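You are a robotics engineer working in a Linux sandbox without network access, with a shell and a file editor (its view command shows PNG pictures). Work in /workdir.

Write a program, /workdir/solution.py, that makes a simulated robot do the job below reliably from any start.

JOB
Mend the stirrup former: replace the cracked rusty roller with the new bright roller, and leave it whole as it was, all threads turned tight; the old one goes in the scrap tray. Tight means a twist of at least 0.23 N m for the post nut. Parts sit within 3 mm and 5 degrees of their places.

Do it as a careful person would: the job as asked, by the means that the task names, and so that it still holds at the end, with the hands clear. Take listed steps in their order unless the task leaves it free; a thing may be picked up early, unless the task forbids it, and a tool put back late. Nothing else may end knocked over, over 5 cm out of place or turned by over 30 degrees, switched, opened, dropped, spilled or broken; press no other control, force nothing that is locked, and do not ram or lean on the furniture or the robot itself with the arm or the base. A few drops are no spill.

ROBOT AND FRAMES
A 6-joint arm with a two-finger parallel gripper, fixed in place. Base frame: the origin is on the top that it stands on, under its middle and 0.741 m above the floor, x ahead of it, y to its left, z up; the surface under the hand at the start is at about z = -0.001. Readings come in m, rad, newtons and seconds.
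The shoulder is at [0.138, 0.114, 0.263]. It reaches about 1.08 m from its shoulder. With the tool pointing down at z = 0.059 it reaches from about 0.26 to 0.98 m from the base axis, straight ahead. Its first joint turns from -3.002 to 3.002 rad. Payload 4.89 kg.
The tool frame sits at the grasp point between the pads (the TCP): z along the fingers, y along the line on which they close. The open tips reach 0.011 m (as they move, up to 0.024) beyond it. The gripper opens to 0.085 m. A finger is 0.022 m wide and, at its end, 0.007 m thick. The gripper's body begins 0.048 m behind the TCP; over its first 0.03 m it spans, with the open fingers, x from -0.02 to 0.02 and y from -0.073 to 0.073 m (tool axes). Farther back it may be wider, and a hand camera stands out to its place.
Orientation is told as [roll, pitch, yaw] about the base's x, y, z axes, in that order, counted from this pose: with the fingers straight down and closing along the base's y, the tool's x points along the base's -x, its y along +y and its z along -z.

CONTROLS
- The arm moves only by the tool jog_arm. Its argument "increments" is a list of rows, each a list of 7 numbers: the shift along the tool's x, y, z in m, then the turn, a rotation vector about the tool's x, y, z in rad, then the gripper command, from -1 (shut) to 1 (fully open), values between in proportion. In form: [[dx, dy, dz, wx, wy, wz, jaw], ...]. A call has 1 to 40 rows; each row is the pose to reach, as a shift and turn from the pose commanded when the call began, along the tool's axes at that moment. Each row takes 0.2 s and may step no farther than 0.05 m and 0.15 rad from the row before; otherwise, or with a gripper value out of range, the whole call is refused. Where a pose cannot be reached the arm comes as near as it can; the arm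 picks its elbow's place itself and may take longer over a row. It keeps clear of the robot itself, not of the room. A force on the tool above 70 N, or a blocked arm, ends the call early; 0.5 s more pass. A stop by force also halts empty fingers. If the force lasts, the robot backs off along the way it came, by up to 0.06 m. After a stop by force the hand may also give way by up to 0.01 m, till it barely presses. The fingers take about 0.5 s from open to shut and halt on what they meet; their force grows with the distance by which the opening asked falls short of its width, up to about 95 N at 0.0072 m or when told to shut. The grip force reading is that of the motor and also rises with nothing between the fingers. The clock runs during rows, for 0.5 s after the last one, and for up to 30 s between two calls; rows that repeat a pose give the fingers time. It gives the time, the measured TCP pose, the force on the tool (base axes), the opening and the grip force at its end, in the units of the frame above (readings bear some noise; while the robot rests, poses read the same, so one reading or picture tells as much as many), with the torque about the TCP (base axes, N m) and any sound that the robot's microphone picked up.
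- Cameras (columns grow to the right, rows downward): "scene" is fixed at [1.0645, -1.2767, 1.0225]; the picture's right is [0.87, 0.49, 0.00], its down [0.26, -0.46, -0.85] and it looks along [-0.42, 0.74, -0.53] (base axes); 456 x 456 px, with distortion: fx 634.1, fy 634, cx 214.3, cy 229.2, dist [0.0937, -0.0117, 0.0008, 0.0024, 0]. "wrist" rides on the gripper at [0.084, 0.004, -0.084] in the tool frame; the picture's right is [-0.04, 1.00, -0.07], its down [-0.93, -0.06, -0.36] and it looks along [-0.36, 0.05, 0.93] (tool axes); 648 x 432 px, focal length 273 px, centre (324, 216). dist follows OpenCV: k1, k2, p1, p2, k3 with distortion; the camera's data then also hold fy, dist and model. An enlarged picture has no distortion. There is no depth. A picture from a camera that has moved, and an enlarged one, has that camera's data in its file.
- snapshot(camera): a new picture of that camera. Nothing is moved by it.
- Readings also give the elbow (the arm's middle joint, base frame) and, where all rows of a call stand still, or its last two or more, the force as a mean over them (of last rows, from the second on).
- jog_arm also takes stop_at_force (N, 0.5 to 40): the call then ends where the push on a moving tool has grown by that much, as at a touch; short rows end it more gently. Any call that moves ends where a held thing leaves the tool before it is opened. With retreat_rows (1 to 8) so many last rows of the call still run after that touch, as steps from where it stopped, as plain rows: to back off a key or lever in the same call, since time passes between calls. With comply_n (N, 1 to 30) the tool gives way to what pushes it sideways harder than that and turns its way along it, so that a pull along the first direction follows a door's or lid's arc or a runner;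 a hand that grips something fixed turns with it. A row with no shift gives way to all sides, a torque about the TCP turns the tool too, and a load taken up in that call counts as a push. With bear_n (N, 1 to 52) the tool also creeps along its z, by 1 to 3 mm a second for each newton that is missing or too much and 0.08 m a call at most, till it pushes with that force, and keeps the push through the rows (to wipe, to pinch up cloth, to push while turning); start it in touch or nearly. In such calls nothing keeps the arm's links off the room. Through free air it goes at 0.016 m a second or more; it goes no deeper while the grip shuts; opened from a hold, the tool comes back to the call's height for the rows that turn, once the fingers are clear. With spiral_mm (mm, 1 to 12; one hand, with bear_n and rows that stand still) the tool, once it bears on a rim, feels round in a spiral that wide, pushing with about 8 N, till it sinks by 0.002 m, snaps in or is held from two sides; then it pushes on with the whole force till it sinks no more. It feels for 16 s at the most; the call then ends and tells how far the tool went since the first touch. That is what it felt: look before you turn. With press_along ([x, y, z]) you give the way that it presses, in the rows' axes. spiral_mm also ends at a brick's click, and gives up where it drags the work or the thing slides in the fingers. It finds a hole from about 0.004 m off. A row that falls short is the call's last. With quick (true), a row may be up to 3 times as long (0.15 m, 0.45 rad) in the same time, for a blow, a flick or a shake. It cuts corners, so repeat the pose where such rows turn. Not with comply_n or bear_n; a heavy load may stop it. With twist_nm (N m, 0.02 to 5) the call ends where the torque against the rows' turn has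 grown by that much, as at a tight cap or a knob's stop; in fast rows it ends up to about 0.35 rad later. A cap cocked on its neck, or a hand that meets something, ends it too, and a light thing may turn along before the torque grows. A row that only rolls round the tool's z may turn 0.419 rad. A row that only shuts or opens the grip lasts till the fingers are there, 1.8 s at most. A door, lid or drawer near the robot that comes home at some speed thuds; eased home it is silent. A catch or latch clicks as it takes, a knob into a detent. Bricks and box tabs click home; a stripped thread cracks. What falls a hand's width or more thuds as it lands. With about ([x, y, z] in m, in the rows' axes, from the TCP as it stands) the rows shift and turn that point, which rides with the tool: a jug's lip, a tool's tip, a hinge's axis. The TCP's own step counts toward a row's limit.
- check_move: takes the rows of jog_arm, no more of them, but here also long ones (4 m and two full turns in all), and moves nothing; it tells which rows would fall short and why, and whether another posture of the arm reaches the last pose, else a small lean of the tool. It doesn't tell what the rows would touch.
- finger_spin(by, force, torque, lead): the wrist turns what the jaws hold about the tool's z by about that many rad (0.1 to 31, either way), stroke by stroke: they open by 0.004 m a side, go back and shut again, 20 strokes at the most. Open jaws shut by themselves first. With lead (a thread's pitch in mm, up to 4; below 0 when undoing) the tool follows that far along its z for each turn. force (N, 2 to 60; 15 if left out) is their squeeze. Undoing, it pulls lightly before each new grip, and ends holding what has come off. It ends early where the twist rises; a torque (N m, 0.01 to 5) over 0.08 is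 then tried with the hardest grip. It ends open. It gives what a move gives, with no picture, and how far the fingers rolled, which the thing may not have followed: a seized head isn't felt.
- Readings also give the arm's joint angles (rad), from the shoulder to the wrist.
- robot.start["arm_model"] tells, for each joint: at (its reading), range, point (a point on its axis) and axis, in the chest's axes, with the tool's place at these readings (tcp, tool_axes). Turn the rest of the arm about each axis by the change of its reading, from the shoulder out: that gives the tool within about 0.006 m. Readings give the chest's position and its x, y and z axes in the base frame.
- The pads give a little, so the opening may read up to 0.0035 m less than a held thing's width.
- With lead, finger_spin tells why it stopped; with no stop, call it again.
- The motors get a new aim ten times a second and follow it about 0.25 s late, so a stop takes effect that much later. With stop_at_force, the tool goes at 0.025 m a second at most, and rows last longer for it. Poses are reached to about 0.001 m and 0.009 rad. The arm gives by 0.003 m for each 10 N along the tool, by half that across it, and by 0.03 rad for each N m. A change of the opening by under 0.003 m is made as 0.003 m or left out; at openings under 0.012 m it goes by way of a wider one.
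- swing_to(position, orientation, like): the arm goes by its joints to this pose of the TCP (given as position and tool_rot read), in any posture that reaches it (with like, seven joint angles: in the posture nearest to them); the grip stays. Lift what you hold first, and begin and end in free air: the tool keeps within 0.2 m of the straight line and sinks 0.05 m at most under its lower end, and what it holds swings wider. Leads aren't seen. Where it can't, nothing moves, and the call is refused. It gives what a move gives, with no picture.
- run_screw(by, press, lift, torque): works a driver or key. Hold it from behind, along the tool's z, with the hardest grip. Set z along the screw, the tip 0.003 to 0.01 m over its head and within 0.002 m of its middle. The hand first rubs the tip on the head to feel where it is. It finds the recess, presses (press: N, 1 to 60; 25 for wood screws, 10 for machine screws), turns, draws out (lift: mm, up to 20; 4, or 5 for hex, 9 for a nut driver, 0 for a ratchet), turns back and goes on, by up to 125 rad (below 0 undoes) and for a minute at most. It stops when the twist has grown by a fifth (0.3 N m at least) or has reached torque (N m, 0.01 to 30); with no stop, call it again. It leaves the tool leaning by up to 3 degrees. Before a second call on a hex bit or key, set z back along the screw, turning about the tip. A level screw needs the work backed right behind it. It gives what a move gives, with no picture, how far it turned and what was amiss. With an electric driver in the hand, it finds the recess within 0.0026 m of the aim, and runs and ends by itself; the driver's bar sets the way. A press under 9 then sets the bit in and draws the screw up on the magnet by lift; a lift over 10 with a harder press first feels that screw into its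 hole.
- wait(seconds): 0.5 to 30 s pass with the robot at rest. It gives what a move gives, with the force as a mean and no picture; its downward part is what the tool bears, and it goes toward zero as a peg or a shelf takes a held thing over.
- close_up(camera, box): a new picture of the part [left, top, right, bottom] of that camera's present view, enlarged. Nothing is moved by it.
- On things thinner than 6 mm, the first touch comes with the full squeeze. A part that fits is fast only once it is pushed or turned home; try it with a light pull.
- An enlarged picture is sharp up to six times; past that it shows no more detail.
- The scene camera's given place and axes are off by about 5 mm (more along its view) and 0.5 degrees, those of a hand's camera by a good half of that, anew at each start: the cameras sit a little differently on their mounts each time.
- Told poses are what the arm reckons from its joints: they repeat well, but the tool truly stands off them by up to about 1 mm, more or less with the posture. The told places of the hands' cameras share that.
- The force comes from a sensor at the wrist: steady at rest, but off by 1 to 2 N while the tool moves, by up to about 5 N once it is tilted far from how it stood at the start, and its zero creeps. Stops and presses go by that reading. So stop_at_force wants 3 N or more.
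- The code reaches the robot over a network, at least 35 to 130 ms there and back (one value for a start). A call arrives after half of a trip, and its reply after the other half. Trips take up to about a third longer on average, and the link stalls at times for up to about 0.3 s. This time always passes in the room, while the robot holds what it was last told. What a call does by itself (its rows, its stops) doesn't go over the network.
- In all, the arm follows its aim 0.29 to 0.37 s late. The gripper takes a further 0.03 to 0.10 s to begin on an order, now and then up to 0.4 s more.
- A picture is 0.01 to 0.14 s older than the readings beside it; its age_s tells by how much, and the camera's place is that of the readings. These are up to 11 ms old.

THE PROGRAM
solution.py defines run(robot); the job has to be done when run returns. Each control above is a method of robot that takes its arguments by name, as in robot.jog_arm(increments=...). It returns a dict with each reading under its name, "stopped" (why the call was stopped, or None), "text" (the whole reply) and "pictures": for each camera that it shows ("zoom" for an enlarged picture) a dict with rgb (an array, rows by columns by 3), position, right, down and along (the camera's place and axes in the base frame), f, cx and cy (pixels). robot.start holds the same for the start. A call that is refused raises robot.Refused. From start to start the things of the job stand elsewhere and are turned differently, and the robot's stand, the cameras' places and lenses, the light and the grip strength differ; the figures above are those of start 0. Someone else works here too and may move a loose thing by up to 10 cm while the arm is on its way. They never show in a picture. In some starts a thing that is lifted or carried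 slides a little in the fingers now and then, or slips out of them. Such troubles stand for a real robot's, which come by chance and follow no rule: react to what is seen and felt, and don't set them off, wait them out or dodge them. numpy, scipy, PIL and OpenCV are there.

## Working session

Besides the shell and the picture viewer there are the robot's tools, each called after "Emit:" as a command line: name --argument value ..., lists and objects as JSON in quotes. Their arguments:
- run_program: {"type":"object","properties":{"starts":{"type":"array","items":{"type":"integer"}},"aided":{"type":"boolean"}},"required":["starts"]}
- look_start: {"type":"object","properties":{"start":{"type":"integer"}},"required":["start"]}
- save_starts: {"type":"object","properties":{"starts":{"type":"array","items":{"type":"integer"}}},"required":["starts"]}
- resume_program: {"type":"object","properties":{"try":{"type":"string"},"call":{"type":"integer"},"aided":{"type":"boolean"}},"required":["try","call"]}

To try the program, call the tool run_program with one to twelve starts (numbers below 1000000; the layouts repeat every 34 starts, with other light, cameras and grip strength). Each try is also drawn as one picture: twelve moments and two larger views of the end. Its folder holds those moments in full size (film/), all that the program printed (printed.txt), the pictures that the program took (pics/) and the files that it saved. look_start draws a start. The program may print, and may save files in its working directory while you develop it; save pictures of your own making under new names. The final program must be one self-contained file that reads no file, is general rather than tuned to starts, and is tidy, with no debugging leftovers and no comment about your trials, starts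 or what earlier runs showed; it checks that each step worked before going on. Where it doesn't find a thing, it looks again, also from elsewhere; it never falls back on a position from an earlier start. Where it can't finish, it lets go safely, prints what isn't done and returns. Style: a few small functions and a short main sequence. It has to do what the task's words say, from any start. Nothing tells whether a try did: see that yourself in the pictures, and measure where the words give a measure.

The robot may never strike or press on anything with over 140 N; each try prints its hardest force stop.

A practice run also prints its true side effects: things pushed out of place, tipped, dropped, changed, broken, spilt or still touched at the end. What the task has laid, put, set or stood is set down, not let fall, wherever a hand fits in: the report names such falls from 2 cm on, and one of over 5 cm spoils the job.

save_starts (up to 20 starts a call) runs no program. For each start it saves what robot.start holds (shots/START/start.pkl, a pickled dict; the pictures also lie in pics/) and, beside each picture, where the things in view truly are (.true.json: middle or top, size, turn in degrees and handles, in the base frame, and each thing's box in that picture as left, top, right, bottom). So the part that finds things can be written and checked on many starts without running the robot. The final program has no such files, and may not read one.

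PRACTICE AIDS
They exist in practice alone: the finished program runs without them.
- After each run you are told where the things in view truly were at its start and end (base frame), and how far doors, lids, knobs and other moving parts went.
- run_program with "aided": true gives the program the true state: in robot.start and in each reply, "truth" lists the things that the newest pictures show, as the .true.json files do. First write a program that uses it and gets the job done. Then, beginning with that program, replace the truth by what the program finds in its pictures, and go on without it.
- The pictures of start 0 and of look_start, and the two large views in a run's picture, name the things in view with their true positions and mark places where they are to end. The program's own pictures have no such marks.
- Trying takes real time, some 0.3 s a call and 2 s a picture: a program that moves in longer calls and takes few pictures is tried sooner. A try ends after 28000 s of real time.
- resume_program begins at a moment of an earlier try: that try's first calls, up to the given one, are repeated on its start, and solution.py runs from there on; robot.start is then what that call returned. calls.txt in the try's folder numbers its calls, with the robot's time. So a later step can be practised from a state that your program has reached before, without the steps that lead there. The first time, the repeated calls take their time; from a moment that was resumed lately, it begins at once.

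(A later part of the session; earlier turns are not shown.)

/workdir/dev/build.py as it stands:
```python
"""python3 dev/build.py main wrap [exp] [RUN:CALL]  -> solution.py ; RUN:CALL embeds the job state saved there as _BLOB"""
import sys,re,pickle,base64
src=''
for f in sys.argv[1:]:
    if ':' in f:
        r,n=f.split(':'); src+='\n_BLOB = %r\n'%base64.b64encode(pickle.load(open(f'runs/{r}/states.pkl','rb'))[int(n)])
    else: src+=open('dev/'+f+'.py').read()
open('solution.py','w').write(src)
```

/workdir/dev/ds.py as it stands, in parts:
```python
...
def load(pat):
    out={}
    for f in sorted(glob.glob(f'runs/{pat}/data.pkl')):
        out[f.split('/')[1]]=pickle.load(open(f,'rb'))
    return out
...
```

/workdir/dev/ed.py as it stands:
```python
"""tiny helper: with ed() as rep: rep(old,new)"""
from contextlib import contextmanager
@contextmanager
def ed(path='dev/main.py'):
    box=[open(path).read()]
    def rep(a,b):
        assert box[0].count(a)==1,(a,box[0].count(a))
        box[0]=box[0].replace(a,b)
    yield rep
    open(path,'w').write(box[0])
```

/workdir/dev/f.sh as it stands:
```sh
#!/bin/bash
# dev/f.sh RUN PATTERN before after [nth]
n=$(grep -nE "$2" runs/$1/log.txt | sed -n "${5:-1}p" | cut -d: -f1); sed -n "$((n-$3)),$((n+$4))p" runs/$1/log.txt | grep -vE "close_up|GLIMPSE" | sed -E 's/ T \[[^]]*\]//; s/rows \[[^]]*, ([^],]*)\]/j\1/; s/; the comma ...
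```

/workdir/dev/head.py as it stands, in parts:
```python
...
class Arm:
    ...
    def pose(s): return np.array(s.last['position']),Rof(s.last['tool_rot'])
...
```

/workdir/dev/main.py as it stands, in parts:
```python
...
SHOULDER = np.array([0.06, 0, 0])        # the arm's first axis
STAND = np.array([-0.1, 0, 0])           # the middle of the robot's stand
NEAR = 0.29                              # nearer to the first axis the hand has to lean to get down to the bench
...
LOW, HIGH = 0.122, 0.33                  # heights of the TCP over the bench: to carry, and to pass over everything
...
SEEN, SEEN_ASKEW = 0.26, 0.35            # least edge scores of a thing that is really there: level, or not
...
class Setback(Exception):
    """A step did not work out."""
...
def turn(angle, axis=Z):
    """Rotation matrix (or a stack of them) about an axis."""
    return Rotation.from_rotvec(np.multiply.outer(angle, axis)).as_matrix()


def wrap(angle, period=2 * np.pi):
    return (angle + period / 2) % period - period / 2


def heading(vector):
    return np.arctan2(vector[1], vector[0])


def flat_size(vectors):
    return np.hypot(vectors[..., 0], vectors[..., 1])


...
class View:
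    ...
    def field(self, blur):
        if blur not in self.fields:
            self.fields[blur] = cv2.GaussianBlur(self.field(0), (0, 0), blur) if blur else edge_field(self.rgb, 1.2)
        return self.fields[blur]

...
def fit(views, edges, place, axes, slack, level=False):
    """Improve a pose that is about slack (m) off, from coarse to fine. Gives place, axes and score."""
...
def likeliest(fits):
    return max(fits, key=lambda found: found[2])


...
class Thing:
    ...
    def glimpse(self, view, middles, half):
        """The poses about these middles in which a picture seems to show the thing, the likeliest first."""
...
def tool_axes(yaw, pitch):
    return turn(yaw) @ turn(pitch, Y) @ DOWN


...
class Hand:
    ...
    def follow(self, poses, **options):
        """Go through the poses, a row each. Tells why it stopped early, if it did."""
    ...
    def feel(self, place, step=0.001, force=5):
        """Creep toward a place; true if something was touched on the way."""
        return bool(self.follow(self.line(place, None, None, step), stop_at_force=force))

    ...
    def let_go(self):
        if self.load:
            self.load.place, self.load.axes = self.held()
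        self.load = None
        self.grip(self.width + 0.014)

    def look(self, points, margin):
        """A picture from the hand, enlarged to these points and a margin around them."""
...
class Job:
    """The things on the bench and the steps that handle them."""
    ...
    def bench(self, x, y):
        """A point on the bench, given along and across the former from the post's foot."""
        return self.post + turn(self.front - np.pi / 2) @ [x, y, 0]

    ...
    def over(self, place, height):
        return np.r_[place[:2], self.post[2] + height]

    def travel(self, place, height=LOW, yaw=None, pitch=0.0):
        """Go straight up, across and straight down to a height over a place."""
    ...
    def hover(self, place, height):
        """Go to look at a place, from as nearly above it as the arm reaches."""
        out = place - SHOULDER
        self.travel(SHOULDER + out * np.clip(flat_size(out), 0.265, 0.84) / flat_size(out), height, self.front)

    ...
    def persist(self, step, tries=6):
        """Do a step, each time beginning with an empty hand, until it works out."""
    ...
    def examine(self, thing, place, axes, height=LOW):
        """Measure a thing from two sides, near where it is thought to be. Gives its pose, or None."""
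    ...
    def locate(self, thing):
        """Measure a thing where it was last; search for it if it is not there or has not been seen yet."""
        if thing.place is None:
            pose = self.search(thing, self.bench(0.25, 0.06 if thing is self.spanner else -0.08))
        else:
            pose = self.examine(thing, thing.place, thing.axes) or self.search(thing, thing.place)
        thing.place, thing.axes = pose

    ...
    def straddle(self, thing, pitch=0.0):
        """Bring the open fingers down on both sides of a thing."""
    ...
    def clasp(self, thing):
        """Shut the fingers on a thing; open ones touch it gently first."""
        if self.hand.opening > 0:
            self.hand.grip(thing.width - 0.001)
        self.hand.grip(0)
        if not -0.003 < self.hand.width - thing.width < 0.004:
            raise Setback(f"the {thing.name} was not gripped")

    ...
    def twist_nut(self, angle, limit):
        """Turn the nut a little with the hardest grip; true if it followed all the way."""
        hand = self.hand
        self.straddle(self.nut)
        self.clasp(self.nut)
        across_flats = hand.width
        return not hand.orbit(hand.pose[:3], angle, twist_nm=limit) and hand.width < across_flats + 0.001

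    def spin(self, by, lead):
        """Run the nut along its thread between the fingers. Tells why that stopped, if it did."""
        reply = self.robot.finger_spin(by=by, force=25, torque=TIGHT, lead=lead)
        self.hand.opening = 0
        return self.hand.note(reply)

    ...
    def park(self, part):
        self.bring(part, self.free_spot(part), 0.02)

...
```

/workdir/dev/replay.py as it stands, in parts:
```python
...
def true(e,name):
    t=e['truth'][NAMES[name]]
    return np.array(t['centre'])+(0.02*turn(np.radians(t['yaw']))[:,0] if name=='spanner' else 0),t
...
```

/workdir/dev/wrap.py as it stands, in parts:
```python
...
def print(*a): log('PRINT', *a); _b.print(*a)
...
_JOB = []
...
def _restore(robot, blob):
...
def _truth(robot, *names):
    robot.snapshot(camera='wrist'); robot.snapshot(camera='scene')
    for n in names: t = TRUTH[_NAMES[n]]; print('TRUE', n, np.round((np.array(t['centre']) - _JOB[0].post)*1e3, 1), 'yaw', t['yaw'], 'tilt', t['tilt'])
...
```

```bash
cd /workdir && W=330 dev/f.sh 028_start28 Setback 9 0; grep finger_spin runs/028_start28/log.txt | cut -c1-300 | sed -E 's/ T \[[^]]*\]//' | tail -5; echo; grep -A3 "finger_spin -31" runs/027_start28/log.txt | sed -E 's/ T \[[^]]*\]//' | cut -c1-220 | head -14
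```

```text
  EXAMINE nut low True score 0.45 err [0.19 0.43 0.97] tilt 1.7 (true 0)
> unscrew
> straddle nut
8 jog_arm 3 j-0.2706 -> t 342.2 p [0.2296, 0.6058, 0.1136] r [0.002, 0.007, -0.518] F [0.2, 0.4, 0.0] w 0.0307 g 0.0 
9 jog_arm 1 j-0.2706 5 -> t 343.2 p [0.2298, 0.6058, 0.1094] r [0.002, 0.007, -0.52] F [-0.2, -0.2, 0.2] w 0.0307 g 0.2 
10 jog_arm 9 j-0.2706 5 -> t 345.7 p [0.2296, 0.6054, 0.0932] r [0.002, 0.007, -0.52] F [0.6, 0.0, 0.2] w 0.0307 g 0.0 
11 finger_spin -31 25 0.4 -1.5 -> t 358.0 p [0.2296, 0.6043, 0.0932] r [-0.002, 0.005, -0.471] F [-0.1, -0.3, 0.4] w 0.0264 g 0.0 the twist at the wrist rose to the torque asked for
     | fingers rolled: -0.017
     | strokes: 2
PRINT Setback: the nut did not come off.
22 finger_spin -31 25 0.4 -1.5 -> t 382.3 p [0.2294, 0.6044, 0.0924] r [0.0, -0.003, -0.475] F [0.1, 0.5, 0.3] w 0.0264 g 0.1 the twist at the wrist rose to the torque asked for
33 finger_spin -31 25 0.4 -1.5 -> t 407.1 p [0.2292, 0.6043, 0.0916] r [-0.003, -0.004, -0.473] F [-0.3, -0.2, 0.6] w 0.0264 g 0.1 the twist at the wrist rose to the torque asked for
44 finger_spin -31 25 0.4 -1.5 -> t 431.7 p [0.2294, 0.6045, 0.0932] r [-0.005, 0.003, -0.4] F [0.1, 0.3, 0.8] w 0.0256 g 0.2 the twist at the wrist rose to the torque asked for
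55 finger_spin -31 25 0.4 -1.5 -> t 455.7 p [0.2291, 0.6046, 0.0929] r [-0.005, 0.002, -0.431] F [0.1, 0.6, 0.8] w 0.0264 g 0.1 the twist at the wrist rose to the torque asked for
66 finger_spin -31 25 0.4 -1.5 -> t 480.1 p [0.2284, 0.6051, 0.0931] r [-0.01, -0.007, -0.436] F [0.3, 0.3, 0.7] w 0.0264 g 0.0 the twist at the wrist rose to the torque asked for

103 finger_spin -31 25 0.4 -1.5 -> t 215.1 p [0.2295, 0.6042, 0.088] r [-0.005, -0.005, -2.627] F [-0.4, 0.3, 0.3] w 0.0259 g 0.1 
     | fingers rolled: -16.057
     | strokes: 6
104 finger_spin -31 25 0.4 -1.5 -> t 277.3 p [0.2295, 0.6043, 0.0907] r [0.006, 0.0, -2.627] F [0.1, 0.4, 0.0] w 0.0259 g 0.1 
     | fingers rolled: -12.566
     | strokes: 5
105 finger_spin -31 25 0.4 -1.5 -> t 321.7 p [0.2304, 0.6046, 0.0975] r [-0.005, 0.007, -2.634] F [-0.1, -0.2, -0.3] w 0.0168 g 66.4 it has come off its thread and is still held
     | fingers rolled: -9.425
     | strokes: 4
106 jog_arm 1 rows [0.0, 0.0, 0.0, 0.0, 0.0, 0.0, -0.6235] -> t 323.6 p [0.2303, 0.6047, 0.0975] r [-0.005, 0.007, -2.634] F [-0.5, 1.0, 0.0] w 0.0163 g 1.8 
```

```bash
cd /workdir && cat > dev/expC.py <<'EOF'

def _run(robot):
    job = _restore(robot, _BLOB); hand = job.hand
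    job.hand.opening = job.hand.width
    job.nut.place = job.over(job.post, 0.083)
    job.locate(job.nut); job.straddle(job.nut); job.clasp(job.nut)
    z = hand.pose[:3].copy()
    print('pull', hand.feel(hand.pose[:3] + 0.008 * Z, force=8), hand.at - z, hand.width)
    _truth(robot, 'nut')
    hand.feel(z)
    print('on', job.spin(np.pi, 1.5)); _truth(robot, 'nut')
    print('off', job.spin(-31, -1.5)); _truth(robot, 'nut')
EOF
python3 dev/build.py main wrap expC 027_start28:90 && echo ok
```

```text
ok
```

Emit:
resume_program --try "027_start28" --call 108 --aided true

```text
start 28: the program ran to its end; ended at 379 s after 22 calls; force stops 0; side effects: mend nut is still touched; picture: runs/029_start28/film.png
truly, at the start (base frame, m): bright roller middle [0.078, 0.674, 0.007], turned 117.0 degrees; brass collar middle [0.229, 0.605, 0.051], turned -135.0 degrees; post nut middle [0.229, 0.605, 0.061], turned -135.0 degrees; cracked rusty roller middle [0.229, 0.605, 0.029], turned -135.0 degrees; mend tray top [0.003, 0.594, -0.005], turned 144.0 degrees; leaflet middle [0.362, 0.352, 0.124], turned -132.0 degrees
truly, at the end (base frame, m): bright roller middle [0.078, 0.674, 0.007], turned 117.0 degrees; brass collar middle [0.229, 0.605, 0.051], turned -135.0 degrees; post nut middle [0.229, 0.605, 0.076], turned 0.0 degrees; cracked rusty roller middle [0.229, 0.605, 0.029], turned -135.0 degrees; mend tray top [0.003, 0.594, -0.005], turned 144.0 degrees; stirrup former lever middle [0.31, 0.653, 0.01], turned to 0.0 degrees (shut 0.0, open 100.0); scrap tray middle [0.003, 0.594, 0.009], turned 144.0 degrees; leaflet middle [0.362, 0.352, 0.124], turned -132.0 degrees; combination spanner middle [0.087, 0.35, 0.01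], turned -135.0 degrees
truly, parts that move: stirrup former lever turns from 0 (shut) to 100 (open) degrees: 0 at the start, 0 to 0 on the way, 0 at the end
pull False [0.   0.   0.01] 0.0168
TRUE nut [ 0.4  0.4 86.4] yaw -60.0 tilt 0
on 
TRUE nut [-0.6  0.4 78.4] yaw 120.0 tilt 0
off it has come off its thread and is still held
TRUE nut [-0.6  0.4 84.4] yaw 0.0 tilt 1
```

```bash
cd /workdir && cat > /tmp/e6.py <<'EOF'
import sys; sys.path.insert(0,'dev')
from ed import ed
with ed() as rep:
    rep('''            self.straddle(self.nut)
        elif not self.twist_nut(0.5, 2.0):''','''            self.straddle(self.nut)
            self.spin(np.pi, 1.5)                   # at the thread's very end it does not turn backward
        elif not self.twist_nut(0.5, 2.0):''')
EOF
python3 /tmp/e6.py; cat > dev/expC.py <<'EOF'

def _run(robot):
    job = _restore(robot, _BLOB)
    job.hand.opening = job.hand.width
    job.nut.place = job.over(job.post, 0.083)
    job.persist(lambda: job.park(job.nut))
    _truth(robot, 'nut')
EOF
python3 dev/build.py main wrap expC 027_start14:87 && echo ok; grep -E "GLIMPSE|EXAMINE|search" runs/027_start14/log.txt | sed -n '/search nut/,$p' | head -40 | cut -c1-150
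```

```text
ok
> search nut
  GLIMPSE nut half 0.1 [0.41 0.36 0.35] [0.49 0.49 0.49] 1 err [  38.89   76.72 -234.64] tilt 80.5 (true 1) warm 0.26 2.7s
  GLIMPSE nut half 0.025 [0.27 0.26 0.18] [0.34 0.28 0.27] 0 none 0.3s
  EXAMINE nut high False score 0.34 err [  33.51 -121.2  -264.02] tilt 34.9 (true 1)
  GLIMPSE nut half 0.1 [0.39 0.37 0.32] [0.42 0.42 0.37] 2 err [  12.4    14.22 -207.07] tilt 0.0 (true 0) warm 0.15 2.6s
  GLIMPSE nut half 0.025 [0.3  0.14 0.13] [0.3  0.28 0.25] 1 err [   4.11 -130.21 -211.02] tilt 0.0 (true 1) warm 0.11 0.4s
  EXAMINE nut high False score 0.12 err [   8.38  -10.31 -212.98] tilt 25.1 (true 1)
  GLIMPSE nut half 0.025 [0.23 0.19 0.19] [0.32 0.3  0.28] 0 none 0.3s
  EXAMINE nut high False score 0.32 err [ -24.18 -168.41 -319.56] tilt 65.2 (true 1)
  GLIMPSE nut half 0.1 [0.38 0.38 0.38] [0.53 0.53 0.53] 3 err [ -33.71   49.41 -277.02] tilt 82.0 (true 0) warm 0.14 2.6s
  GLIMPSE nut half 0.025 [0.22 0.16 0.16] [0.56 0.56 0.34] 0 none 0.4s
  EXAMINE nut high False score 0.56 err [   5.61 -154.13 -280.91] tilt 68.6 (true 1)
  GLIMPSE nut half 0.025 [0.23 0.19 0.19] [0.55 0.55 0.36] 1 err [  18.65 -172.32 -240.38] tilt 62.0 (true 1) warm 0.29 0.4s
  EXAMINE nut high False score 0.09 err [   3.05   -2.99 -226.52] tilt 62.1 (true 1)
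  GLIMPSE nut half 0.1 [0.36 0.35 0.35] [0.43 0.42 0.42] 2 err [  43.58  -64.78 -231.75] tilt 76.2 (true 1) warm 0.28 2.6s
  GLIMPSE nut half 0.025 [0.27 0.26 0.15] [0.39 0.33 0.31] 1 err [  20.86  -92.24 -227.2 ] tilt 72.7 (true 1) warm 0.27 0.3s
  EXAMINE nut high False score 0.07 err [91.29 11.08 62.28] tilt 71.8 (true 0)
  GLIMPSE nut half 0.025 [0.77 0.39 0.36] [0.63 0.52 0.48] 1 err [0.9  2.74 8.24] tilt 0.0 (true 0) warm -0.03 0.3s
  EXAMINE nut high True score 0.72 err [ 2.66 -0.25 -0.58] tilt 6.8 (true 0)
  GLIMPSE nut half 0.025 [0.72 0.39 0.23] [0.73 0.73 0.43] 1 err [1.04 1.62 3.75] tilt 0.0 (true 0) warm 0.00 0.3s
  EXAMINE nut low True score 0.57 err [ 2.2  -0.12 -0.9 ] tilt 2.5 (true 0)
  GLIMPSE nut half 0.025 [0.72 0.39 0.28] [0.72 0.65 0.42] 1 err [1.03 1.45 3.68] tilt 0.0 (true 0) warm 0.00 0.4s
  EXAMINE nut low True score 0.59 err [ 2.07 -0.02 -0.14] tilt 2.1 (true 0)
  GLIMPSE nut half 0.025 [0.72 0.41 0.27] [0.73 0.56 0.43] 1 err [1.06 1.67 4.09] tilt 0.0 (true 0) warm 0.00 0.4s
  EXAMINE nut low True score 0.55 err [ 2.44 -0.36 -1.09] tilt 3.2 (true 0)
  GLIMPSE nut half 0.025 [0.72 0.39 0.27] [0.73 0.72 0.44] 1 err [1.07 1.31 4.22] tilt 0.0 (true 0) warm 0.00 0.4s
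  EXAMINE nut low True score 0.60 err [1.97 0.05 0.93] tilt 1.4 (true 0)
  GLIMPSE nut half 0.025 [0.72 0.4  0.27] [0.73 0.73 0.45] 1 err [0.89 1.43 3.87] tilt 0.0 (true 0) warm 0.00 0.3s
  EXAMINE nut low True score 0.58 err [ 2.08 -0.2  -0.36] tilt 2.4 (true 0)
```

Emit:
resume_program --try "027_start14" --call 105 --aided true

```text
start 14: the program ran to its end; ended at 389 s after 27 calls; force stops 0; side effects: none; picture: runs/030_start14/film.png
truly, at the start (base frame, m): bright roller middle [0.146, 0.611, 0.012], turned 1.0 degrees; brass collar middle [0.287, 0.596, 0.056], turned -91.0 degrees; post nut middle [0.287, 0.596, 0.066], turned -91.0 degrees; cracked rusty roller middle [0.287, 0.596, 0.034], turned -91.0 degrees; mend tray top [0.235, 0.381, 0.0], turned -150.0 degrees
truly, at the end (base frame, m): bright roller middle [0.146, 0.611, 0.012], turned 1.0 degrees; brass collar middle [0.287, 0.596, 0.056], turned -91.0 degrees; post nut middle [0.168, 0.708, 0.0], turned 61.0 degrees; cracked rusty roller middle [0.287, 0.596, 0.034], turned -91.0 degrees; stirrup former lever middle [0.31, 0.687, 0.015], turned to 0.0 degrees (shut 0.0, open 100.0); scrap tray middle [0.235, 0.381, 0.014], turned -150.0 degrees; combination spanner middle [0.37, 0.334, 0.015], turned -88.0 degrees
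truly, parts that move: stirrup former lever turns from 0 (shut) to 100 (open) degrees: 0 at the start, 0 to 0 on the way, 0 at the end
TRUE nut [-119.6  111.9    3.3] yaw 61.0 tilt 0
```

```bash
cd /workdir
python3 dev/build.py main wrap && echo ok
```

```text
ok
```

Emit:
run_program --starts '[28,6,14,31,33]' --aided true

```text
start 28: the program ran to its end; ended at 843 s after 311 calls; force stops 0; side effects: none; picture: runs/031_start28/film.png
truly, at the start (base frame, m): bright roller middle [0.078, 0.674, 0.007], turned 117.0 degrees; brass collar middle [0.229, 0.605, 0.051], turned -135.0 degrees; post nut middle [0.229, 0.605, 0.061], turned -135.0 degrees; cracked rusty roller middle [0.229, 0.605, 0.029], turned -135.0 degrees; mend tray top [0.003, 0.594, -0.005], turned 144.0 degrees; leaflet middle [0.362, 0.352, 0.124], turned -132.0 degrees
truly, at the end (base frame, m): bright roller middle [0.23, 0.605, 0.029], turned 116.0 degrees; brass collar middle [0.23, 0.605, 0.051], turned 107.0 degrees; post nut middle [0.229, 0.605, 0.061], turned 32.0 degrees; cracked rusty roller middle [0.004, 0.592, 0.011], turned -136.0 degrees; mend tray top [0.003, 0.594, -0.005], turned 144.0 degrees; stirrup former lever middle [0.31, 0.653, 0.01], turned to 0.0 degrees (shut 0.0, open 100.0); leaflet middle [0.362, 0.352, 0.124], turned -132.0 degrees; scrap tray middle [0.003, 0.594, 0.009], turned 144.0 degrees; combination spanner middle [0.087, 0.35, 0.01], turned -135.0 degrees
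truly, parts that move: stirrup former lever turns from 0 (shut) to 100 (open) degrees: 0 at the start, 0 to 0 on the way, 0 at the end
Setback: the rusty roller slipped out of the fingers.
The former is mended.

start 6: the program ran to its end; ended at 941 s after 369 calls; force stops 0; side effects: none; picture: runs/031_start6/film.png
truly, at the start (base frame, m): bright roller middle [0.276, -0.348, 0.008], turned 40.0 degrees; brass collar middle [0.314, -0.204, 0.052], turned -52.0 degrees; post nut middle [0.314, -0.204, 0.062], turned -52.0 degrees; cracked rusty roller middle [0.314, -0.204, 0.029], turned -52.0 degrees; mend tray top [0.472, -0.495, -0.004], turned -65.0 degrees; scrap tray middle [0.472, -0.495, 0.009], turned -65.0 degrees; combination spanner middle [0.567, -0.377, 0.011], turned -42.0 degrees; stirrup former lever middle [0.276, -0.118, 0.011], turned to 0.0 degrees (shut 0.0, open 100.0); leaflet middle [0.593, -0.086, 0.125], turned -67.0 degrees
truly, at the end (base frame, m): bright roller middle [0.314, -0.204, 0.029], turned 41.0 degrees; brass collar middle [0.314, -0.203, 0.052], turned 156.0 degrees; post nut middle [0.314, -0.204, 0.062], turned -10.0 degrees; cracked rusty roller middle [0.473, -0.494, 0.012], turned -52.0 degrees; mend tray top [0.472, -0.495, -0.004], turned -65.0 degrees; combination spanner middle [0.567, -0.379, 0.011], turned -36.0 degrees; scrap tray middle [0.472, -0.495, 0.009], turned -65.0 degrees; leaflet middle [0.593, -0.086, 0.125], turned -67.0 degrees
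truly, parts that move: stirrup former lever turns from 0 (shut) to 100 (open) degrees: 0 at the start, 0 to 0 on the way, -0 at the end
Setback: the collar slipped out of the fingers.
Setback: the collar slipped out of the fingers.
The former is mended.

start 14: the program ran to its end; ended at 801 s after 274 calls; force stops 0; side effects: none; picture: runs/031_start14/film.png
truly, at the start (base frame, m): bright roller middle [0.146, 0.611, 0.012], turned 1.0 degrees; brass collar middle [0.287, 0.596, 0.056], turned -91.0 degrees; post nut middle [0.287, 0.596, 0.066], turned -91.0 degrees; cracked rusty roller middle [0.287, 0.596, 0.034], turned -91.0 degrees; mend tray top [0.235, 0.381, 0.0], turned -150.0 degrees
truly, at the end (base frame, m): bright roller middle [0.286, 0.597, 0.034], turned 1.0 degrees; brass collar middle [0.286, 0.596, 0.056], turned 108.0 degrees; post nut middle [0.287, 0.596, 0.066], turned 173.0 degrees; cracked rusty roller middle [0.237, 0.382, 0.016], turned -91.0 degrees; mend tray top [0.235, 0.381, 0.0], turned -150.0 degrees; stirrup former lever middle [0.31, 0.687, 0.015], turned to 0.0 degrees (shut 0.0, open 100.0); scrap tray middle [0.235, 0.381, 0.014], turned -150.0 degrees; leaflet middle [0.54, 0.42, 0.129], turned -94.0 degrees; combination spanner middle [0.37, 0.334, 0.015], turned -88.0 degrees
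truly, parts that move: stirrup former lever turns from 0 (shut) to 100 (open) degrees: 0 at the start, 0 to 0 on the way, 0 at the end
Setback: the collar slipped out of the fingers.
The former is mended.

start 31: the program ran to its end; ended at 764 s after 254 calls; force stops 0; side effects: none; picture: runs/031_start31/film.png
truly, at the start (base frame, m): bright roller middle [0.46, -0.176, 0.009], turned 108.0 degrees; brass collar middle [0.466, -0.022, 0.053], turned -42.0 degrees; post nut middle [0.466, -0.022, 0.063], turned -42.0 degrees; cracked rusty roller middle [0.466, -0.022, 0.031], turned -42.0 degrees; mend tray top [0.62, -0.218, -0.003], turned -51.0 degrees; scrap tray middle [0.62, -0.218, 0.011], turned -51.0 degrees; combination spanner middle [0.729, -0.148, 0.012], turned -41.0 degrees
truly, at the end (base frame, m): bright roller middle [0.466, -0.022, 0.031], turned 108.0 degrees; brass collar middle [0.467, -0.022, 0.053], turned 49.0 degrees; post nut middle [0.466, -0.022, 0.063], turned -68.0 degrees; cracked rusty roller middle [0.62, -0.216, 0.013], turned -42.0 degrees; mend tray top [0.62, -0.218, -0.003], turned -51.0 degrees; stirrup former lever middle [0.413, 0.055, 0.012], turned to 0.0 degrees (shut 0.0, open 100.0); scrap tray middle [0.62, -0.218, 0.011], turned -51.0 degrees; combination spanner middle [0.729, -0.148, 0.012], turned -41.0 degrees; leaflet middle [0.836, 0.03, 0.126], turned -26.0 degrees
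truly, parts that move: stirrup former lever turns from 0 (shut) to 100 (open) degrees: 0 at the start, 0 to 0 on the way, 0 at the end
The former is mended.

start 33: the program ran to its end; ended at 683 s after 245 calls; force stops 0; side effects: none; picture: runs/031_start33/film.png
truly, at the start (base frame, m): bright roller middle [0.282, -0.394, 0.009], turned 40.0 degrees; brass collar middle [0.292, -0.176, 0.053], turned -50.0 degrees; post nut middle [0.292, -0.176, 0.063], turned -50.0 degrees; cracked rusty roller middle [0.292, -0.176, 0.03], turned -50.0 degrees; mend tray top [0.385, -0.481, -0.003], turned 104.0 degrees; scrap tray middle [0.385, -0.481, 0.01], turned 104.0 degrees; combination spanner middle [0.533, -0.34, 0.012], turned -50.0 degrees
truly, at the end (base frame, m): bright roller middle [0.293, -0.176, 0.03], turned 60.0 degrees; brass collar middle [0.293, -0.176, 0.053], turned -52.0 degrees; post nut middle [0.292, -0.176, 0.063], turned -87.0 degrees; cracked rusty roller middle [0.386, -0.478, 0.013], turned -50.0 degrees; mend tray top [0.385, -0.481, -0.003], turned 104.0 degrees; stirrup former lever middle [0.252, -0.091, 0.012], turned to 0.0 degrees (shut 0.0, open 100.0); leaflet middle [0.578, -0.001, 0.125], turned -47.0 degrees; combination spanner middle [0.533, -0.34, 0.012], turned -50.0 degrees
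truly, parts that move: stirrup former lever turns from 0 (shut) to 100 (open) degrees: 0 at the start, 0 to 0 on the way, 0 at the end
The former is mended.
```

```bash
cd /workdir && n=$(grep -n "> screw_on" runs/031_start33/log.txt | tail -1 | cut -d: -f1); tail -n +$n runs/031_start33/log.txt | grep -E "finger_spin|rolled|TWIST|\] 0.4 ->|STATE|sound" | sed -E 's/rows \[[^]]*\]//; s/; the commanded.*//' | cut -c1-230; tail -1 runs/031_start33/calls.txt | cut -c1-80; python3 - <<'EOF'
import json,glob,collections
c=collections.Counter()
for f in glob.glob('shots/*/pics/000_scene.true.json'):
    for t in json.load(open(f))['things']: c[(t['name'],t.get('tilt'))]+=1
print(sorted(c.items(),key=str))
EOF
cat > dev/expD.py <<'EOF'

def _run(robot):
    job = _restore(robot, _BLOB); hand = job.hand
    job.locate(job.nut); _truth(robot, 'nut')
    job.straddle(job.nut); job.clasp(job.nut)
    out = []
    for k in range(12):
        hand.follow([hand.pose + np.r_[0, 0, 0, 0.03, 0]])
        r = robot.wait(seconds=0.5); out.append((r['torque'][2], round(r['width'] * 1e3, 1)))
    print('undo', out); hand.let_go(); job.locate(job.nut); _truth(robot, 'nut')
EOF
```

```text
214 finger_spin 12.566370614359172 25 0.4 1.5 -> t 536.2 p [0.293, -0.1765, 0.0911] r [-0.01, -0.003, -2.618] F [0.3, 0.9, 0.9] T [-0.12, 0.01, 0.0] w 0.0259 g 0.0 
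     | fingers rolled: 12.566
227 jog_arm 20  0.4 -> t 560.1 p [0.2927, -0.1763, 0.086] r [0.004, 0.002, 0.033] F [1.2, -4.1, -0.1] T [-0.06, 0.02, 0.02] w 0.0169 g 31.9 
  TWIST (-0.5, 0.4) True 0.0169
228 finger_spin 31 25 0.4 0.05 -> t 623.3 p [0.2927, -0.1766, 0.0844] r [-0.009, -0.002, 2.475] F [0.5, 0.5, 0.3] T [-0.09, 0.06, 0.0] w 0.0259 g 0.2 
     | fingers rolled: 19.548
229 finger_spin 31 25 0.4 0.05 -> t 657.7 p [0.2927, -0.1762, 0.0836] r [-0.002, 0.012, -2.089] F [0.3, 0.5, -0.3] T [-0.1, 0.03, 0.02] w 0.0263 g 0.2 the twist at the wrist rose to the torque asked for
     | fingers rolled: 5.306
242 jog_arm 20  0.4 -> t 678.3 p [0.2927, -0.1763, 0.0855] r [0.003, -0.002, 1.054] F [0.2, 0.4, 0.4] T [-0.09, -0.01, 0.17] w 0.0173 g 33.1 stopped in row 4: the torque grew by the amount asked
  TWIST (-0.5, 0.4) False 0.0173
STATE 242
STATE 243
245 682.7 s jog_arm
[(('brass collar', 0), 54), (('bright roller', 0), 54), (('combination spanner', 2), 35), (('cracked rusty roller', 0), 54), (('leaflet', 0), 33), (('mend tray', None), 53), (('post nut', 0), 54), (('scrap tray', 0), 38), (('stirrup former lever', None), 30)]
```

```bash
cd /workdir && python3 dev/build.py main wrap expD 031_start33:243 && echo ok
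```

```text
ok
```

Emit:
resume_program --try "031_start33" --call 245 --aided true

```text
start 33: the program ran to its end; ended at 730 s after 47 calls; force stops 0; side effects: none; picture: runs/032_start33/film.png
truly, at the start (base frame, m): bright roller middle [0.282, -0.394, 0.009], turned 40.0 degrees; brass collar middle [0.292, -0.176, 0.053], turned -50.0 degrees; post nut middle [0.292, -0.176, 0.063], turned -50.0 degrees; cracked rusty roller middle [0.292, -0.176, 0.03], turned -50.0 degrees; mend tray top [0.385, -0.481, -0.003], turned 104.0 degrees; scrap tray middle [0.385, -0.481, 0.01], turned 104.0 degrees; combination spanner middle [0.533, -0.34, 0.012], turned -50.0 degrees
truly, at the end (base frame, m): bright roller middle [0.293, -0.176, 0.03], turned 60.0 degrees; brass collar middle [0.293, -0.176, 0.053], turned -51.0 degrees; post nut middle [0.292, -0.176, 0.063], turned -83.0 degrees; cracked rusty roller middle [0.386, -0.478, 0.013], turned -50.0 degrees; mend tray top [0.385, -0.481, -0.003], turned 104.0 degrees; stirrup former lever middle [0.252, -0.091, 0.012], turned to 0.0 degrees (shut 0.0, open 100.0); combination spanner middle [0.533, -0.34, 0.012], turned -50.0 degrees; leaflet middle [0.578, -0.001, 0.125], turned -47.0 degrees; scrap tray middle [0.385, -0.481, 0.01], turned 104.0 degrees
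truly, parts that move: stirrup former lever turns from 0 (shut) to 100 (open) degrees: 0 at the start, 0 to 0 on the way, 0 at the end
TRUE nut [-0.5  0.2 69.7] yaw -87.0 tilt 0
undo [(-0.13, 17.3), (-0.26, 17.3), (-0.3, 17.6), (-0.22, 17.6), (-0.25, 18.0), (-0.21, 18.0), (-0.3, 18.4), (-0.25, 18.4), (-0.2, 18.4), (-0.22, 18.7), (-0.16, 18.7), (-0.18, 18.7)]
TRUE nut [-0.5  0.2 69.7] yaw -83.0 tilt 0
```

```bash
cd /workdir && cat > dev/expE.py <<'EOF'

def _run(robot):
    job = Job(robot); _JOB[:] = [job]; hand = job.hand
    job.post, job.front = np.array([0.4, 0.3, 0.0]), 0.75
    for a in (-1.2, -0.9, -0.6, -0.3, 0.1):
        out = []
        for r in (0.27, 0.25, 0.23, 0.21, 0.19):
            job.bumps = np.zeros((0, 3))
            p = job.collar.place = SHOULDER + turn(a) @ X * r + 0.006 * Z
            try:
                job.hover(p, 0.2); job.hover(p, LOW)
                job.straddle(job.collar, 0.09 + 3 * (NEAR - r)); out.append('ok')
            except Setback as e:
                out.append(str(e)[4:11] + '@%.3f' % hand.at[2])
            with suppress(Setback): job.travel(hand.pose, 0.2, None, None)
        print(a, out)
EOF
python3 dev/build.py main wrap expE && echo ok
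```

```text
ok
```

Emit:
run_program --starts '[14]' --aided true

```text
start 14: the program ran to its end; ended at 171 s after 177 calls; force stops 0; side effects: none; picture: runs/033_start14/film.png
truly, at the start (base frame, m): bright roller middle [0.146, 0.611, 0.012], turned 1.0 degrees; brass collar middle [0.287, 0.596, 0.056], turned -91.0 degrees; post nut middle [0.287, 0.596, 0.066], turned -91.0 degrees; cracked rusty roller middle [0.287, 0.596, 0.034], turned -91.0 degrees; mend tray top [0.235, 0.381, 0.0], turned -150.0 degrees
truly, at the end (base frame, m): bright roller middle [0.146, 0.611, 0.012], turned 1.0 degrees; brass collar middle [0.287, 0.596, 0.056], turned -91.0 degrees; post nut middle [0.287, 0.596, 0.066], turned -91.0 degrees; cracked rusty roller middle [0.287, 0.596, 0.034], turned -91.0 degrees; mend tray top [0.235, 0.381, 0.0], turned -150.0 degrees; scrap tray middle [0.235, 0.381, 0.014], turned -150.0 degrees; combination spanner middle [0.37, 0.334, 0.015], turned -88.0 degrees
-1.2 ['fingers@0.314', 'fingers@0.200', 'fingers@0.200', 'fingers@0.200', 'fingers@0.200']
-0.9 ['fingers@0.200', 'fingers@0.200', 'fingers@0.200', 'fingers@0.200', 'fingers@0.200']
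-0.6 ['fingers@0.200', 'fingers@0.200', 'fingers@0.200', 'fingers@0.200', 'fingers@0.200']
-0.3 ['fingers@0.200', 'fingers@0.200', 'fingers@0.200', 'fingers@0.200', 'fingers@0.200']
0.1 ['fingers@0.200', 'fingers@0.200', 'fingers@0.200', 'fingers@0.200', 'fingers@0.200']
```

```bash
cd /workdir && head -14 runs/033_start14/log.txt | sed -E 's/ T \[[^]]*\]//; s/rows \[[^]]*\]//; s/; the commanded.*//' | cut -c1-200; python3 - <<'EOF'
import pickle,json,numpy as np
out=[]
for s in range(34):
    st=pickle.load(open(f'shots/{s}/start.pkl','rb'))
    c=[t for t in json.load(open(f'shots/{s}/pics/000_scene.true.json'))['things'] if t['name']=='post nut'][0]['centre']
    out.append((s,np.round(st['position'],2).tolist(),np.round(c[:2],2).tolist()))
print(out)
EOF
```

```text
1 jog_arm 20  -> t 1.3 p [-0.0473, 0.4009, 0.3143] r [0.005, 0.002, 0.089] F [-0.4, 0.0, -0.8] w 0.0851 g 0.0 
     | out of reach, approached as far as the arm can: row 3 (row 3: the arm would meet the robot's body; short by 0.023 m and 0.017 rad)
2 jog_arm 18  -> t 2.3 p [-0.0474, 0.4011, 0.3143] r [0.003, 0.0, 0.089] F [-0.5, 0.2, -0.6] w 0.0851 g 0.0 
     | out of reach, approached as far as the arm can: row 1 (row 1: the arm would meet the robot's body; short by 0.038 m and 0.0 rad)
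3 jog_arm 18  -> t 3.2 p [-0.0474, 0.4011, 0.3143] r [0.003, 0.0, 0.089] F [-0.5, 0.0, -0.7] w 0.0851 g 0.1 
     | out of reach, approached as far as the arm can: row 1 (row 1: the arm would meet the robot's body; short by 0.038 m and 0.035 rad)
4 jog_arm 18  -> t 4.2 p [-0.0474, 0.4011, 0.3143] r [0.003, 0.0, 0.089] F [-0.4, -0.1, -0.5] w 0.0851 g 0.1 
     | out of reach, approached as far as the arm can: row 1 (row 1: the arm would meet the robot's body; short by 0.039 m and 0.0 rad)
> straddle collar
5 jog_arm 18  -> t 5.8 p [-0.0474, 0.4011, 0.3143] r [0.003, 0.0, 0.089] F [-0.3, -0.1, -0.6] w 0.0504 g 0.1 
     | out of reach, approached as far as the arm can: row 1 (row 1: the arm would meet the robot's body; short by 0.038 m and 0.052 rad)
6 jog_arm 18  -> t 6.7 p [-0.0474, 0.4011, 0.3143] r [0.003, 0.0, 0.089] F [-0.3, 0.0, -0.5] w 0.0504 g 0.1 
     | out of reach, approached as far as the arm can: row 1 (row 1: the arm would meet the robot's body; short by 0.04 m and 0.0 rad)
7 jog_arm 40  5 -> t 7.7 p [-0.0471, 0.399, 0.3141] r [0.003, 0.0, 0.089] F [-0.2, -0.4, -0.5] w 0.0504 g 0.2 
[(0, [0.56, -0.18, 0.35], [0.34, 0.08]), (1, [0.48, 0.18, 0.34], [0.44, -0.05]), (2, [0.63, -0.03, 0.27], [0.42, -0.05]), (3, [0.48, -0.06, 0.36], [0.36, -0.59]), (4, [0.4, -0.29, 0.28], [0.36, -0.13]), (5, [0.37, -0.48, 0.29], [0.35, -0.59]), (6, [0.39, -0.39, 0.3], [0.31, -0.2]), (7, [0.56, 0.23, 0.36], [0.42, -0.03]), (8, [0.5, -0.1, 0.31], [0.34, -0.08]), (9, [0.6, 0.06, 0.31], [0.62, -0.08]), (10, [0.6, -0.01, 0.37], [0.4, -0.08]), (11, [0.34, -0.36, 0.33], [0.31, -0.61]), (12, [0.34, -0.27, 0.37], [0.43, -0.06]), (13, [0.27, -0.5, 0.31], [0.43, -0.05]), (14, [-0.08, 0.49, 0.32], [0.29, 0.6]), (15, [0.56, -0.2, 0.33], [0.32, -0.1]), (16, [0.55, 0.18, 0.35], [0.36, -0.02]),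 (17, [0.49, -0.02, 0.36], [0.4, -0.11]), (18, [0.43, 0.05, 0.32], [0.42, -0.03]), (19, [0.61, -0.1, 0.29], [0.3, -0.12]), (20, [0.43, -0.39, 0.37], [0.31, -0.14]), (21, [0.4, -0.38, 0.35], [0.4, -0.07]), (22, [0.1, -0.56, 0.34], [0.29, -0.37]), (23, [0.17, -0.62, 0.33], [0.36, -0.57]), (24, [0.57, -0.13, 0.36], [0.47, -0.03]), (25, [0.27, -0.49, 0.36], [0.42, -0.06]), (26, [0.25, -0.42, 0.33], [0.4, -0.06]), (27, [0.62, 0.14, 0.33], [0.41, -0.01]), (28, [0.42, 0.29, 0.32], [0.23, 0.6]), (29, [0.39, -0.34, 0.35], [0.37, -0.11]), (30, [0.47, 0.17, 0.28], [0.45, 0.01]), (31, [0.51, -0.31, 0.36], [0.47, -0.02]), (32, [0.37, -0.4, 0.33], [0.36, -0.58]), (33, [0.26, -0.46, 0.27], [0.29, -0.18])]
```

Emit:
run_program --starts '[3]' --aided true

```text
start 3: the program ran to its end; ended at 376 s after 202 calls; force stops 0; side effects: none; picture: runs/034_start3/film.png
truly, at the start (base frame, m): bright roller middle [0.429, -0.415, 0.011], turned -117.0 degrees; brass collar middle [0.363, -0.589, 0.055], turned 95.0 degrees; post nut middle [0.363, -0.589, 0.065], turned 95.0 degrees; cracked rusty roller middle [0.363, -0.589, 0.032], turned 95.0 degrees; mend tray top [0.421, -0.234, -0.001], turned 94.0 degrees; scrap tray middle [0.421, -0.234, 0.012], turned 94.0 degrees
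truly, at the end (base frame, m): bright roller middle [0.429, -0.415, 0.011], turned -117.0 degrees; brass collar middle [0.363, -0.589, 0.055], turned 95.0 degrees; post nut middle [0.363, -0.589, 0.065], turned 95.0 degrees; cracked rusty roller middle [0.363, -0.589, 0.032], turned 95.0 degrees; mend tray top [0.421, -0.234, -0.001], turned 94.0 degrees; scrap tray middle [0.421, -0.234, 0.012], turned 94.0 degrees; combination spanner middle [0.256, -0.364, 0.013], turned 125.0 degrees
-1.2 ['ok', 'fingers@0.124', 'fingers@0.124', 'fingers@0.123', 'fingers@0.123']
-0.9 ['ok', 'ok', 'ok', 'ok', 'fingers@0.119']
-0.6 ['ok', 'ok', 'ok', 'ok', 'ok']
-0.3 ['ok', 'ok', 'ok', 'ok', 'ok']
0.1 ['ok', 'ok', 'ok', 'ok', 'ok']
```

```bash
cd /workdir && grep -n "any(self.spin\|see the spanner\|def scan" dev/main.py; cat > /tmp/e7.py <<'EOF'
import sys; sys.path.insert(0,'dev')
from ed import ed
with ed() as rep:
    rep('''    def search(self, thing, expected):
        """Look over the bench piece by piece, outward from where the thing is expected. Gives its pose."""
        spots = [self.over(expected, 0) + 0.17 * np.array([x, y, 0]) for x in range(-2, 3) for y in range(-2, 3)]
        for spot in sorted(spots, key=lambda spot: flat_size(spot - expected)):
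            if flat_size(spot - STAND) < 0.3 or flat_size(spot - self.bench(0.1, -0.05)) > 0.42:
                continue
            self.hover(spot, HIGH)
            view = self.hand.look(spot, 0.1 + 0.6 * thing.radius)
            levels = [0.007] if thing.radius > 0.05 else [0, 0.025, 0.055]
            for pose in thing.glimpse(view, [spot + (level + thing.half) * Z for level in levels], 0.1)[:2]:
                pose = self.examine(thing, *pose, HIGH - 0.02)
                pose = pose and self.examine(thing, *pose)
                if pose:
                    return pose
        raise Setback(f"the {thing.name} was not found")
''','''    def scan(self, thing, spot):
        """Look for a thing on one piece of the bench, from high up and then closely. Gives its pose, or None."""
        self.hover(spot, HIGH)
        view = self.hand.look(spot, 0.1 + 0.6 * thing.radius)
        levels = [0.007] if thing.radius > 0.05 else [0, 0.025, 0.055]
        for guess in thing.glimpse(view, [spot + (level + thing.half) * Z for level in levels], 0.1)[:2]:
            if (rough := self.examine(thing, *guess, HIGH - 0.02)) and (pose := self.examine(thing, *rough)):
                return pose
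        return None

    def search(self, thing, expected):
        """Look over the bench piece by piece, outward from where the thing is expected. Gives its pose."""
        spots = [self.over(expected, 0) + 0.17 * np.array([x, y, 0]) for x in range(-2, 3) for y in range(-2, 3)]
        for spot in sorted(spots, key=lambda spot: flat_size(spot - expected)):
            if flat_size(spot - STAND) > 0.3 and flat_size(spot - self.bench(0.1, -0.05)) < 0.42:
                with suppress(Setback):
                    if pose := self.scan(thing, spot):
                        return pose
        raise Setback(f"the {thing.name} was not found")
''')
    rep('''            any(self.spin(31, 0.05) for _ in range(4))
''','''            self.run_down()
''')
    rep('''    def unscrew(self):
''','''    def run_down(self):
        """Spin the nut down until it resists, with the fingers staying at the height of its seat."""
        for _ in range(4):
            if self.spin(31, 0.05):
                return

    def unscrew(self):
''')
    rep('''             ("see the spanner back on its rest", job.stow_spanner)]''','''             ("see that the old roller is still in the tray", job.scrap),
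             ("see that the spanner is on its rest", job.stow_spanner)]''')
EOF
python3 /tmp/e7.py; awk 'length>120{print FILENAME": "FNR": "length": "$0}' dev/main.py; python3 -m pyflakes dev/main.py 2>&1 | head
```

```text
851:            any(self.spin(31, 0.05) for _ in range(4))
867:             ("see the spanner back on its rest", job.stow_spanner)]
dev/main.py: 231: 121:         maps.append(sum(cv2.filter2D(field[..., k], -1, kernel[..., k], borderType=cv2.BORDER_CONSTANT) for k in (0, 1)))
dev/main.py: 387: 122:             if np.linalg.norm(part[0][:3] - self.pose[:3]) > 0.049 or np.linalg.norm(part[0][3:] - self.pose[3:]) > 0.149:
dev/main.py: 390: 122:                           Rotation.from_matrix(axes.T @ tool_axes(*pose[3:])).as_rotvec(), jaw].tolist() for pose in part]
dev/main.py: 569: 122:             place, axes, score = likeliest(fit(views, thing.edges, place, axes, 0.0015, level) for level in (True, False))
dev/main.py: 643: 123:             return (min(4 * gap - 0.009, gap, 0.008) - 0.3 * flat_size(tips - place) - 0.05 * wrap(yaw - best, period) ** 2
dev/main.py: 693: 123:         slide = (view.eye + sight * ((meant - view.eye) @ hand.axes[:, 0]) / (sight @ hand.axes[:, 0]) - meant) @ hand.axes
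python3.13: No module named pyflakes
```

```bash
cd /workdir && cat > /tmp/e8.py <<'EOF'
import sys; sys.path.insert(0,'dev')
from ed import ed
with ed() as rep:
    rep('''        maps.append(sum(cv2.filter2D(field[..., k], -1, kernel[..., k], borderType=cv2.BORDER_CONSTANT) for k in (0, 1)))
''','''        maps.append(sum(cv2.filter2D(field[..., k], -1, kernel[..., k], borderType=cv2.BORDER_CONSTANT)
                        for k in (0, 1)))
''')
    rep('''            if np.linalg.norm(part[0][:3] - self.pose[:3]) > 0.049 or np.linalg.norm(part[0][3:] - self.pose[3:]) > 0.149:
                return "the way is out of reach"
            rows = [np.r_[(pose[:3] - self.pose[:3]) @ axes,
                          Rotation.from_matrix(axes.T @ tool_axes(*pose[3:])).as_rotvec(), jaw].tolist() for pose in part]
''','''            leap = part[0] - self.pose
            if np.linalg.norm(leap[:3]) > 0.049 or np.linalg.norm(leap[3:]) > 0.149:
                return "the way is out of reach"
            turns = Rotation.from_matrix([axes.T @ tool_axes(*pose[3:]) for pose in part]).as_rotvec()
            rows = np.c_[(np.array(part) - self.pose)[:, :3] @ axes, turns, np.full(len(part), jaw)].tolist()
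''')
    rep('''            place, axes, score = likeliest(fit(views, thing.edges, place, axes, 0.0015, level) for level in (True, False))
''','''            place, axes, score = likeliest(fit(views, thing.edges, place, axes, 0.0015, level)
                                           for level in (True, False))
''')
    rep('''            return (min(4 * gap - 0.009, gap, 0.008) - 0.3 * flat_size(tips - place) - 0.05 * wrap(yaw - best, period) ** 2
                    - 0.002 * abs(wrap(yaw - self.front)) + 0.04 * pitch * np.cos(yaw - heading(place - SHOULDER)))
''','''            misfit = 0.3 * flat_size(tips - place) + 0.05 * wrap(yaw - best, period) ** 2
            ease = 0.04 * pitch * np.cos(yaw - heading(place - SHOULDER)) - 0.002 * abs(wrap(yaw - self.front))
            return min(4 * gap - 0.009, gap, 0.008) - misfit + ease
''')
    rep('''        sight = place - view.eye
        slide = (view.eye + sight * ((meant - view.eye) @ hand.axes[:, 0]) / (sight @ hand.axes[:, 0]) - meant) @ hand.axes
        hand.hold = hand.hold[0] + slide * Z, hand.hold[1]
        if score < SEEN or abs(slide[2]) > 0.004 or''','''        seen, expected = (place - view.eye) @ hand.axes, (meant - view.eye) @ hand.axes
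        slide = seen[2] * expected[0] / seen[0] - expected[2]
        hand.hold = hand.hold[0] + slide * Z, hand.hold[1]
        if score < SEEN or abs(slide) > 0.004 or''')
EOF
python3 /tmp/e8.py; awk 'length>120{print FNR": "length}' dev/main.py; python3 - <<'EOF'
import ast,re
src=open('dev/main.py').read(); t=ast.parse(src)
names=[n.name for n in ast.walk(t) if isinstance(n,(ast.FunctionDef,ast.ClassDef))]+[x.id for n in t.body if isinstance(n,ast.Assign) for x in ast.walk(n.targets[0]) if isinstance(x,ast.Name)]
print('unused:',[n for n in set(names) if len(re.findall(r'\b'+n+r'\b',src))<2])
EOF
cp dev/main.py solution.py; python3 -c "print([(s,s%34) for s in (109,112,124,126,127,129,131,132,134,102)])"
```

```text
unused: []
[(109, 7), (112, 10), (124, 22), (126, 24), (127, 25), (129, 27), (131, 29), (132, 30), (134, 32), (102, 0)]
```

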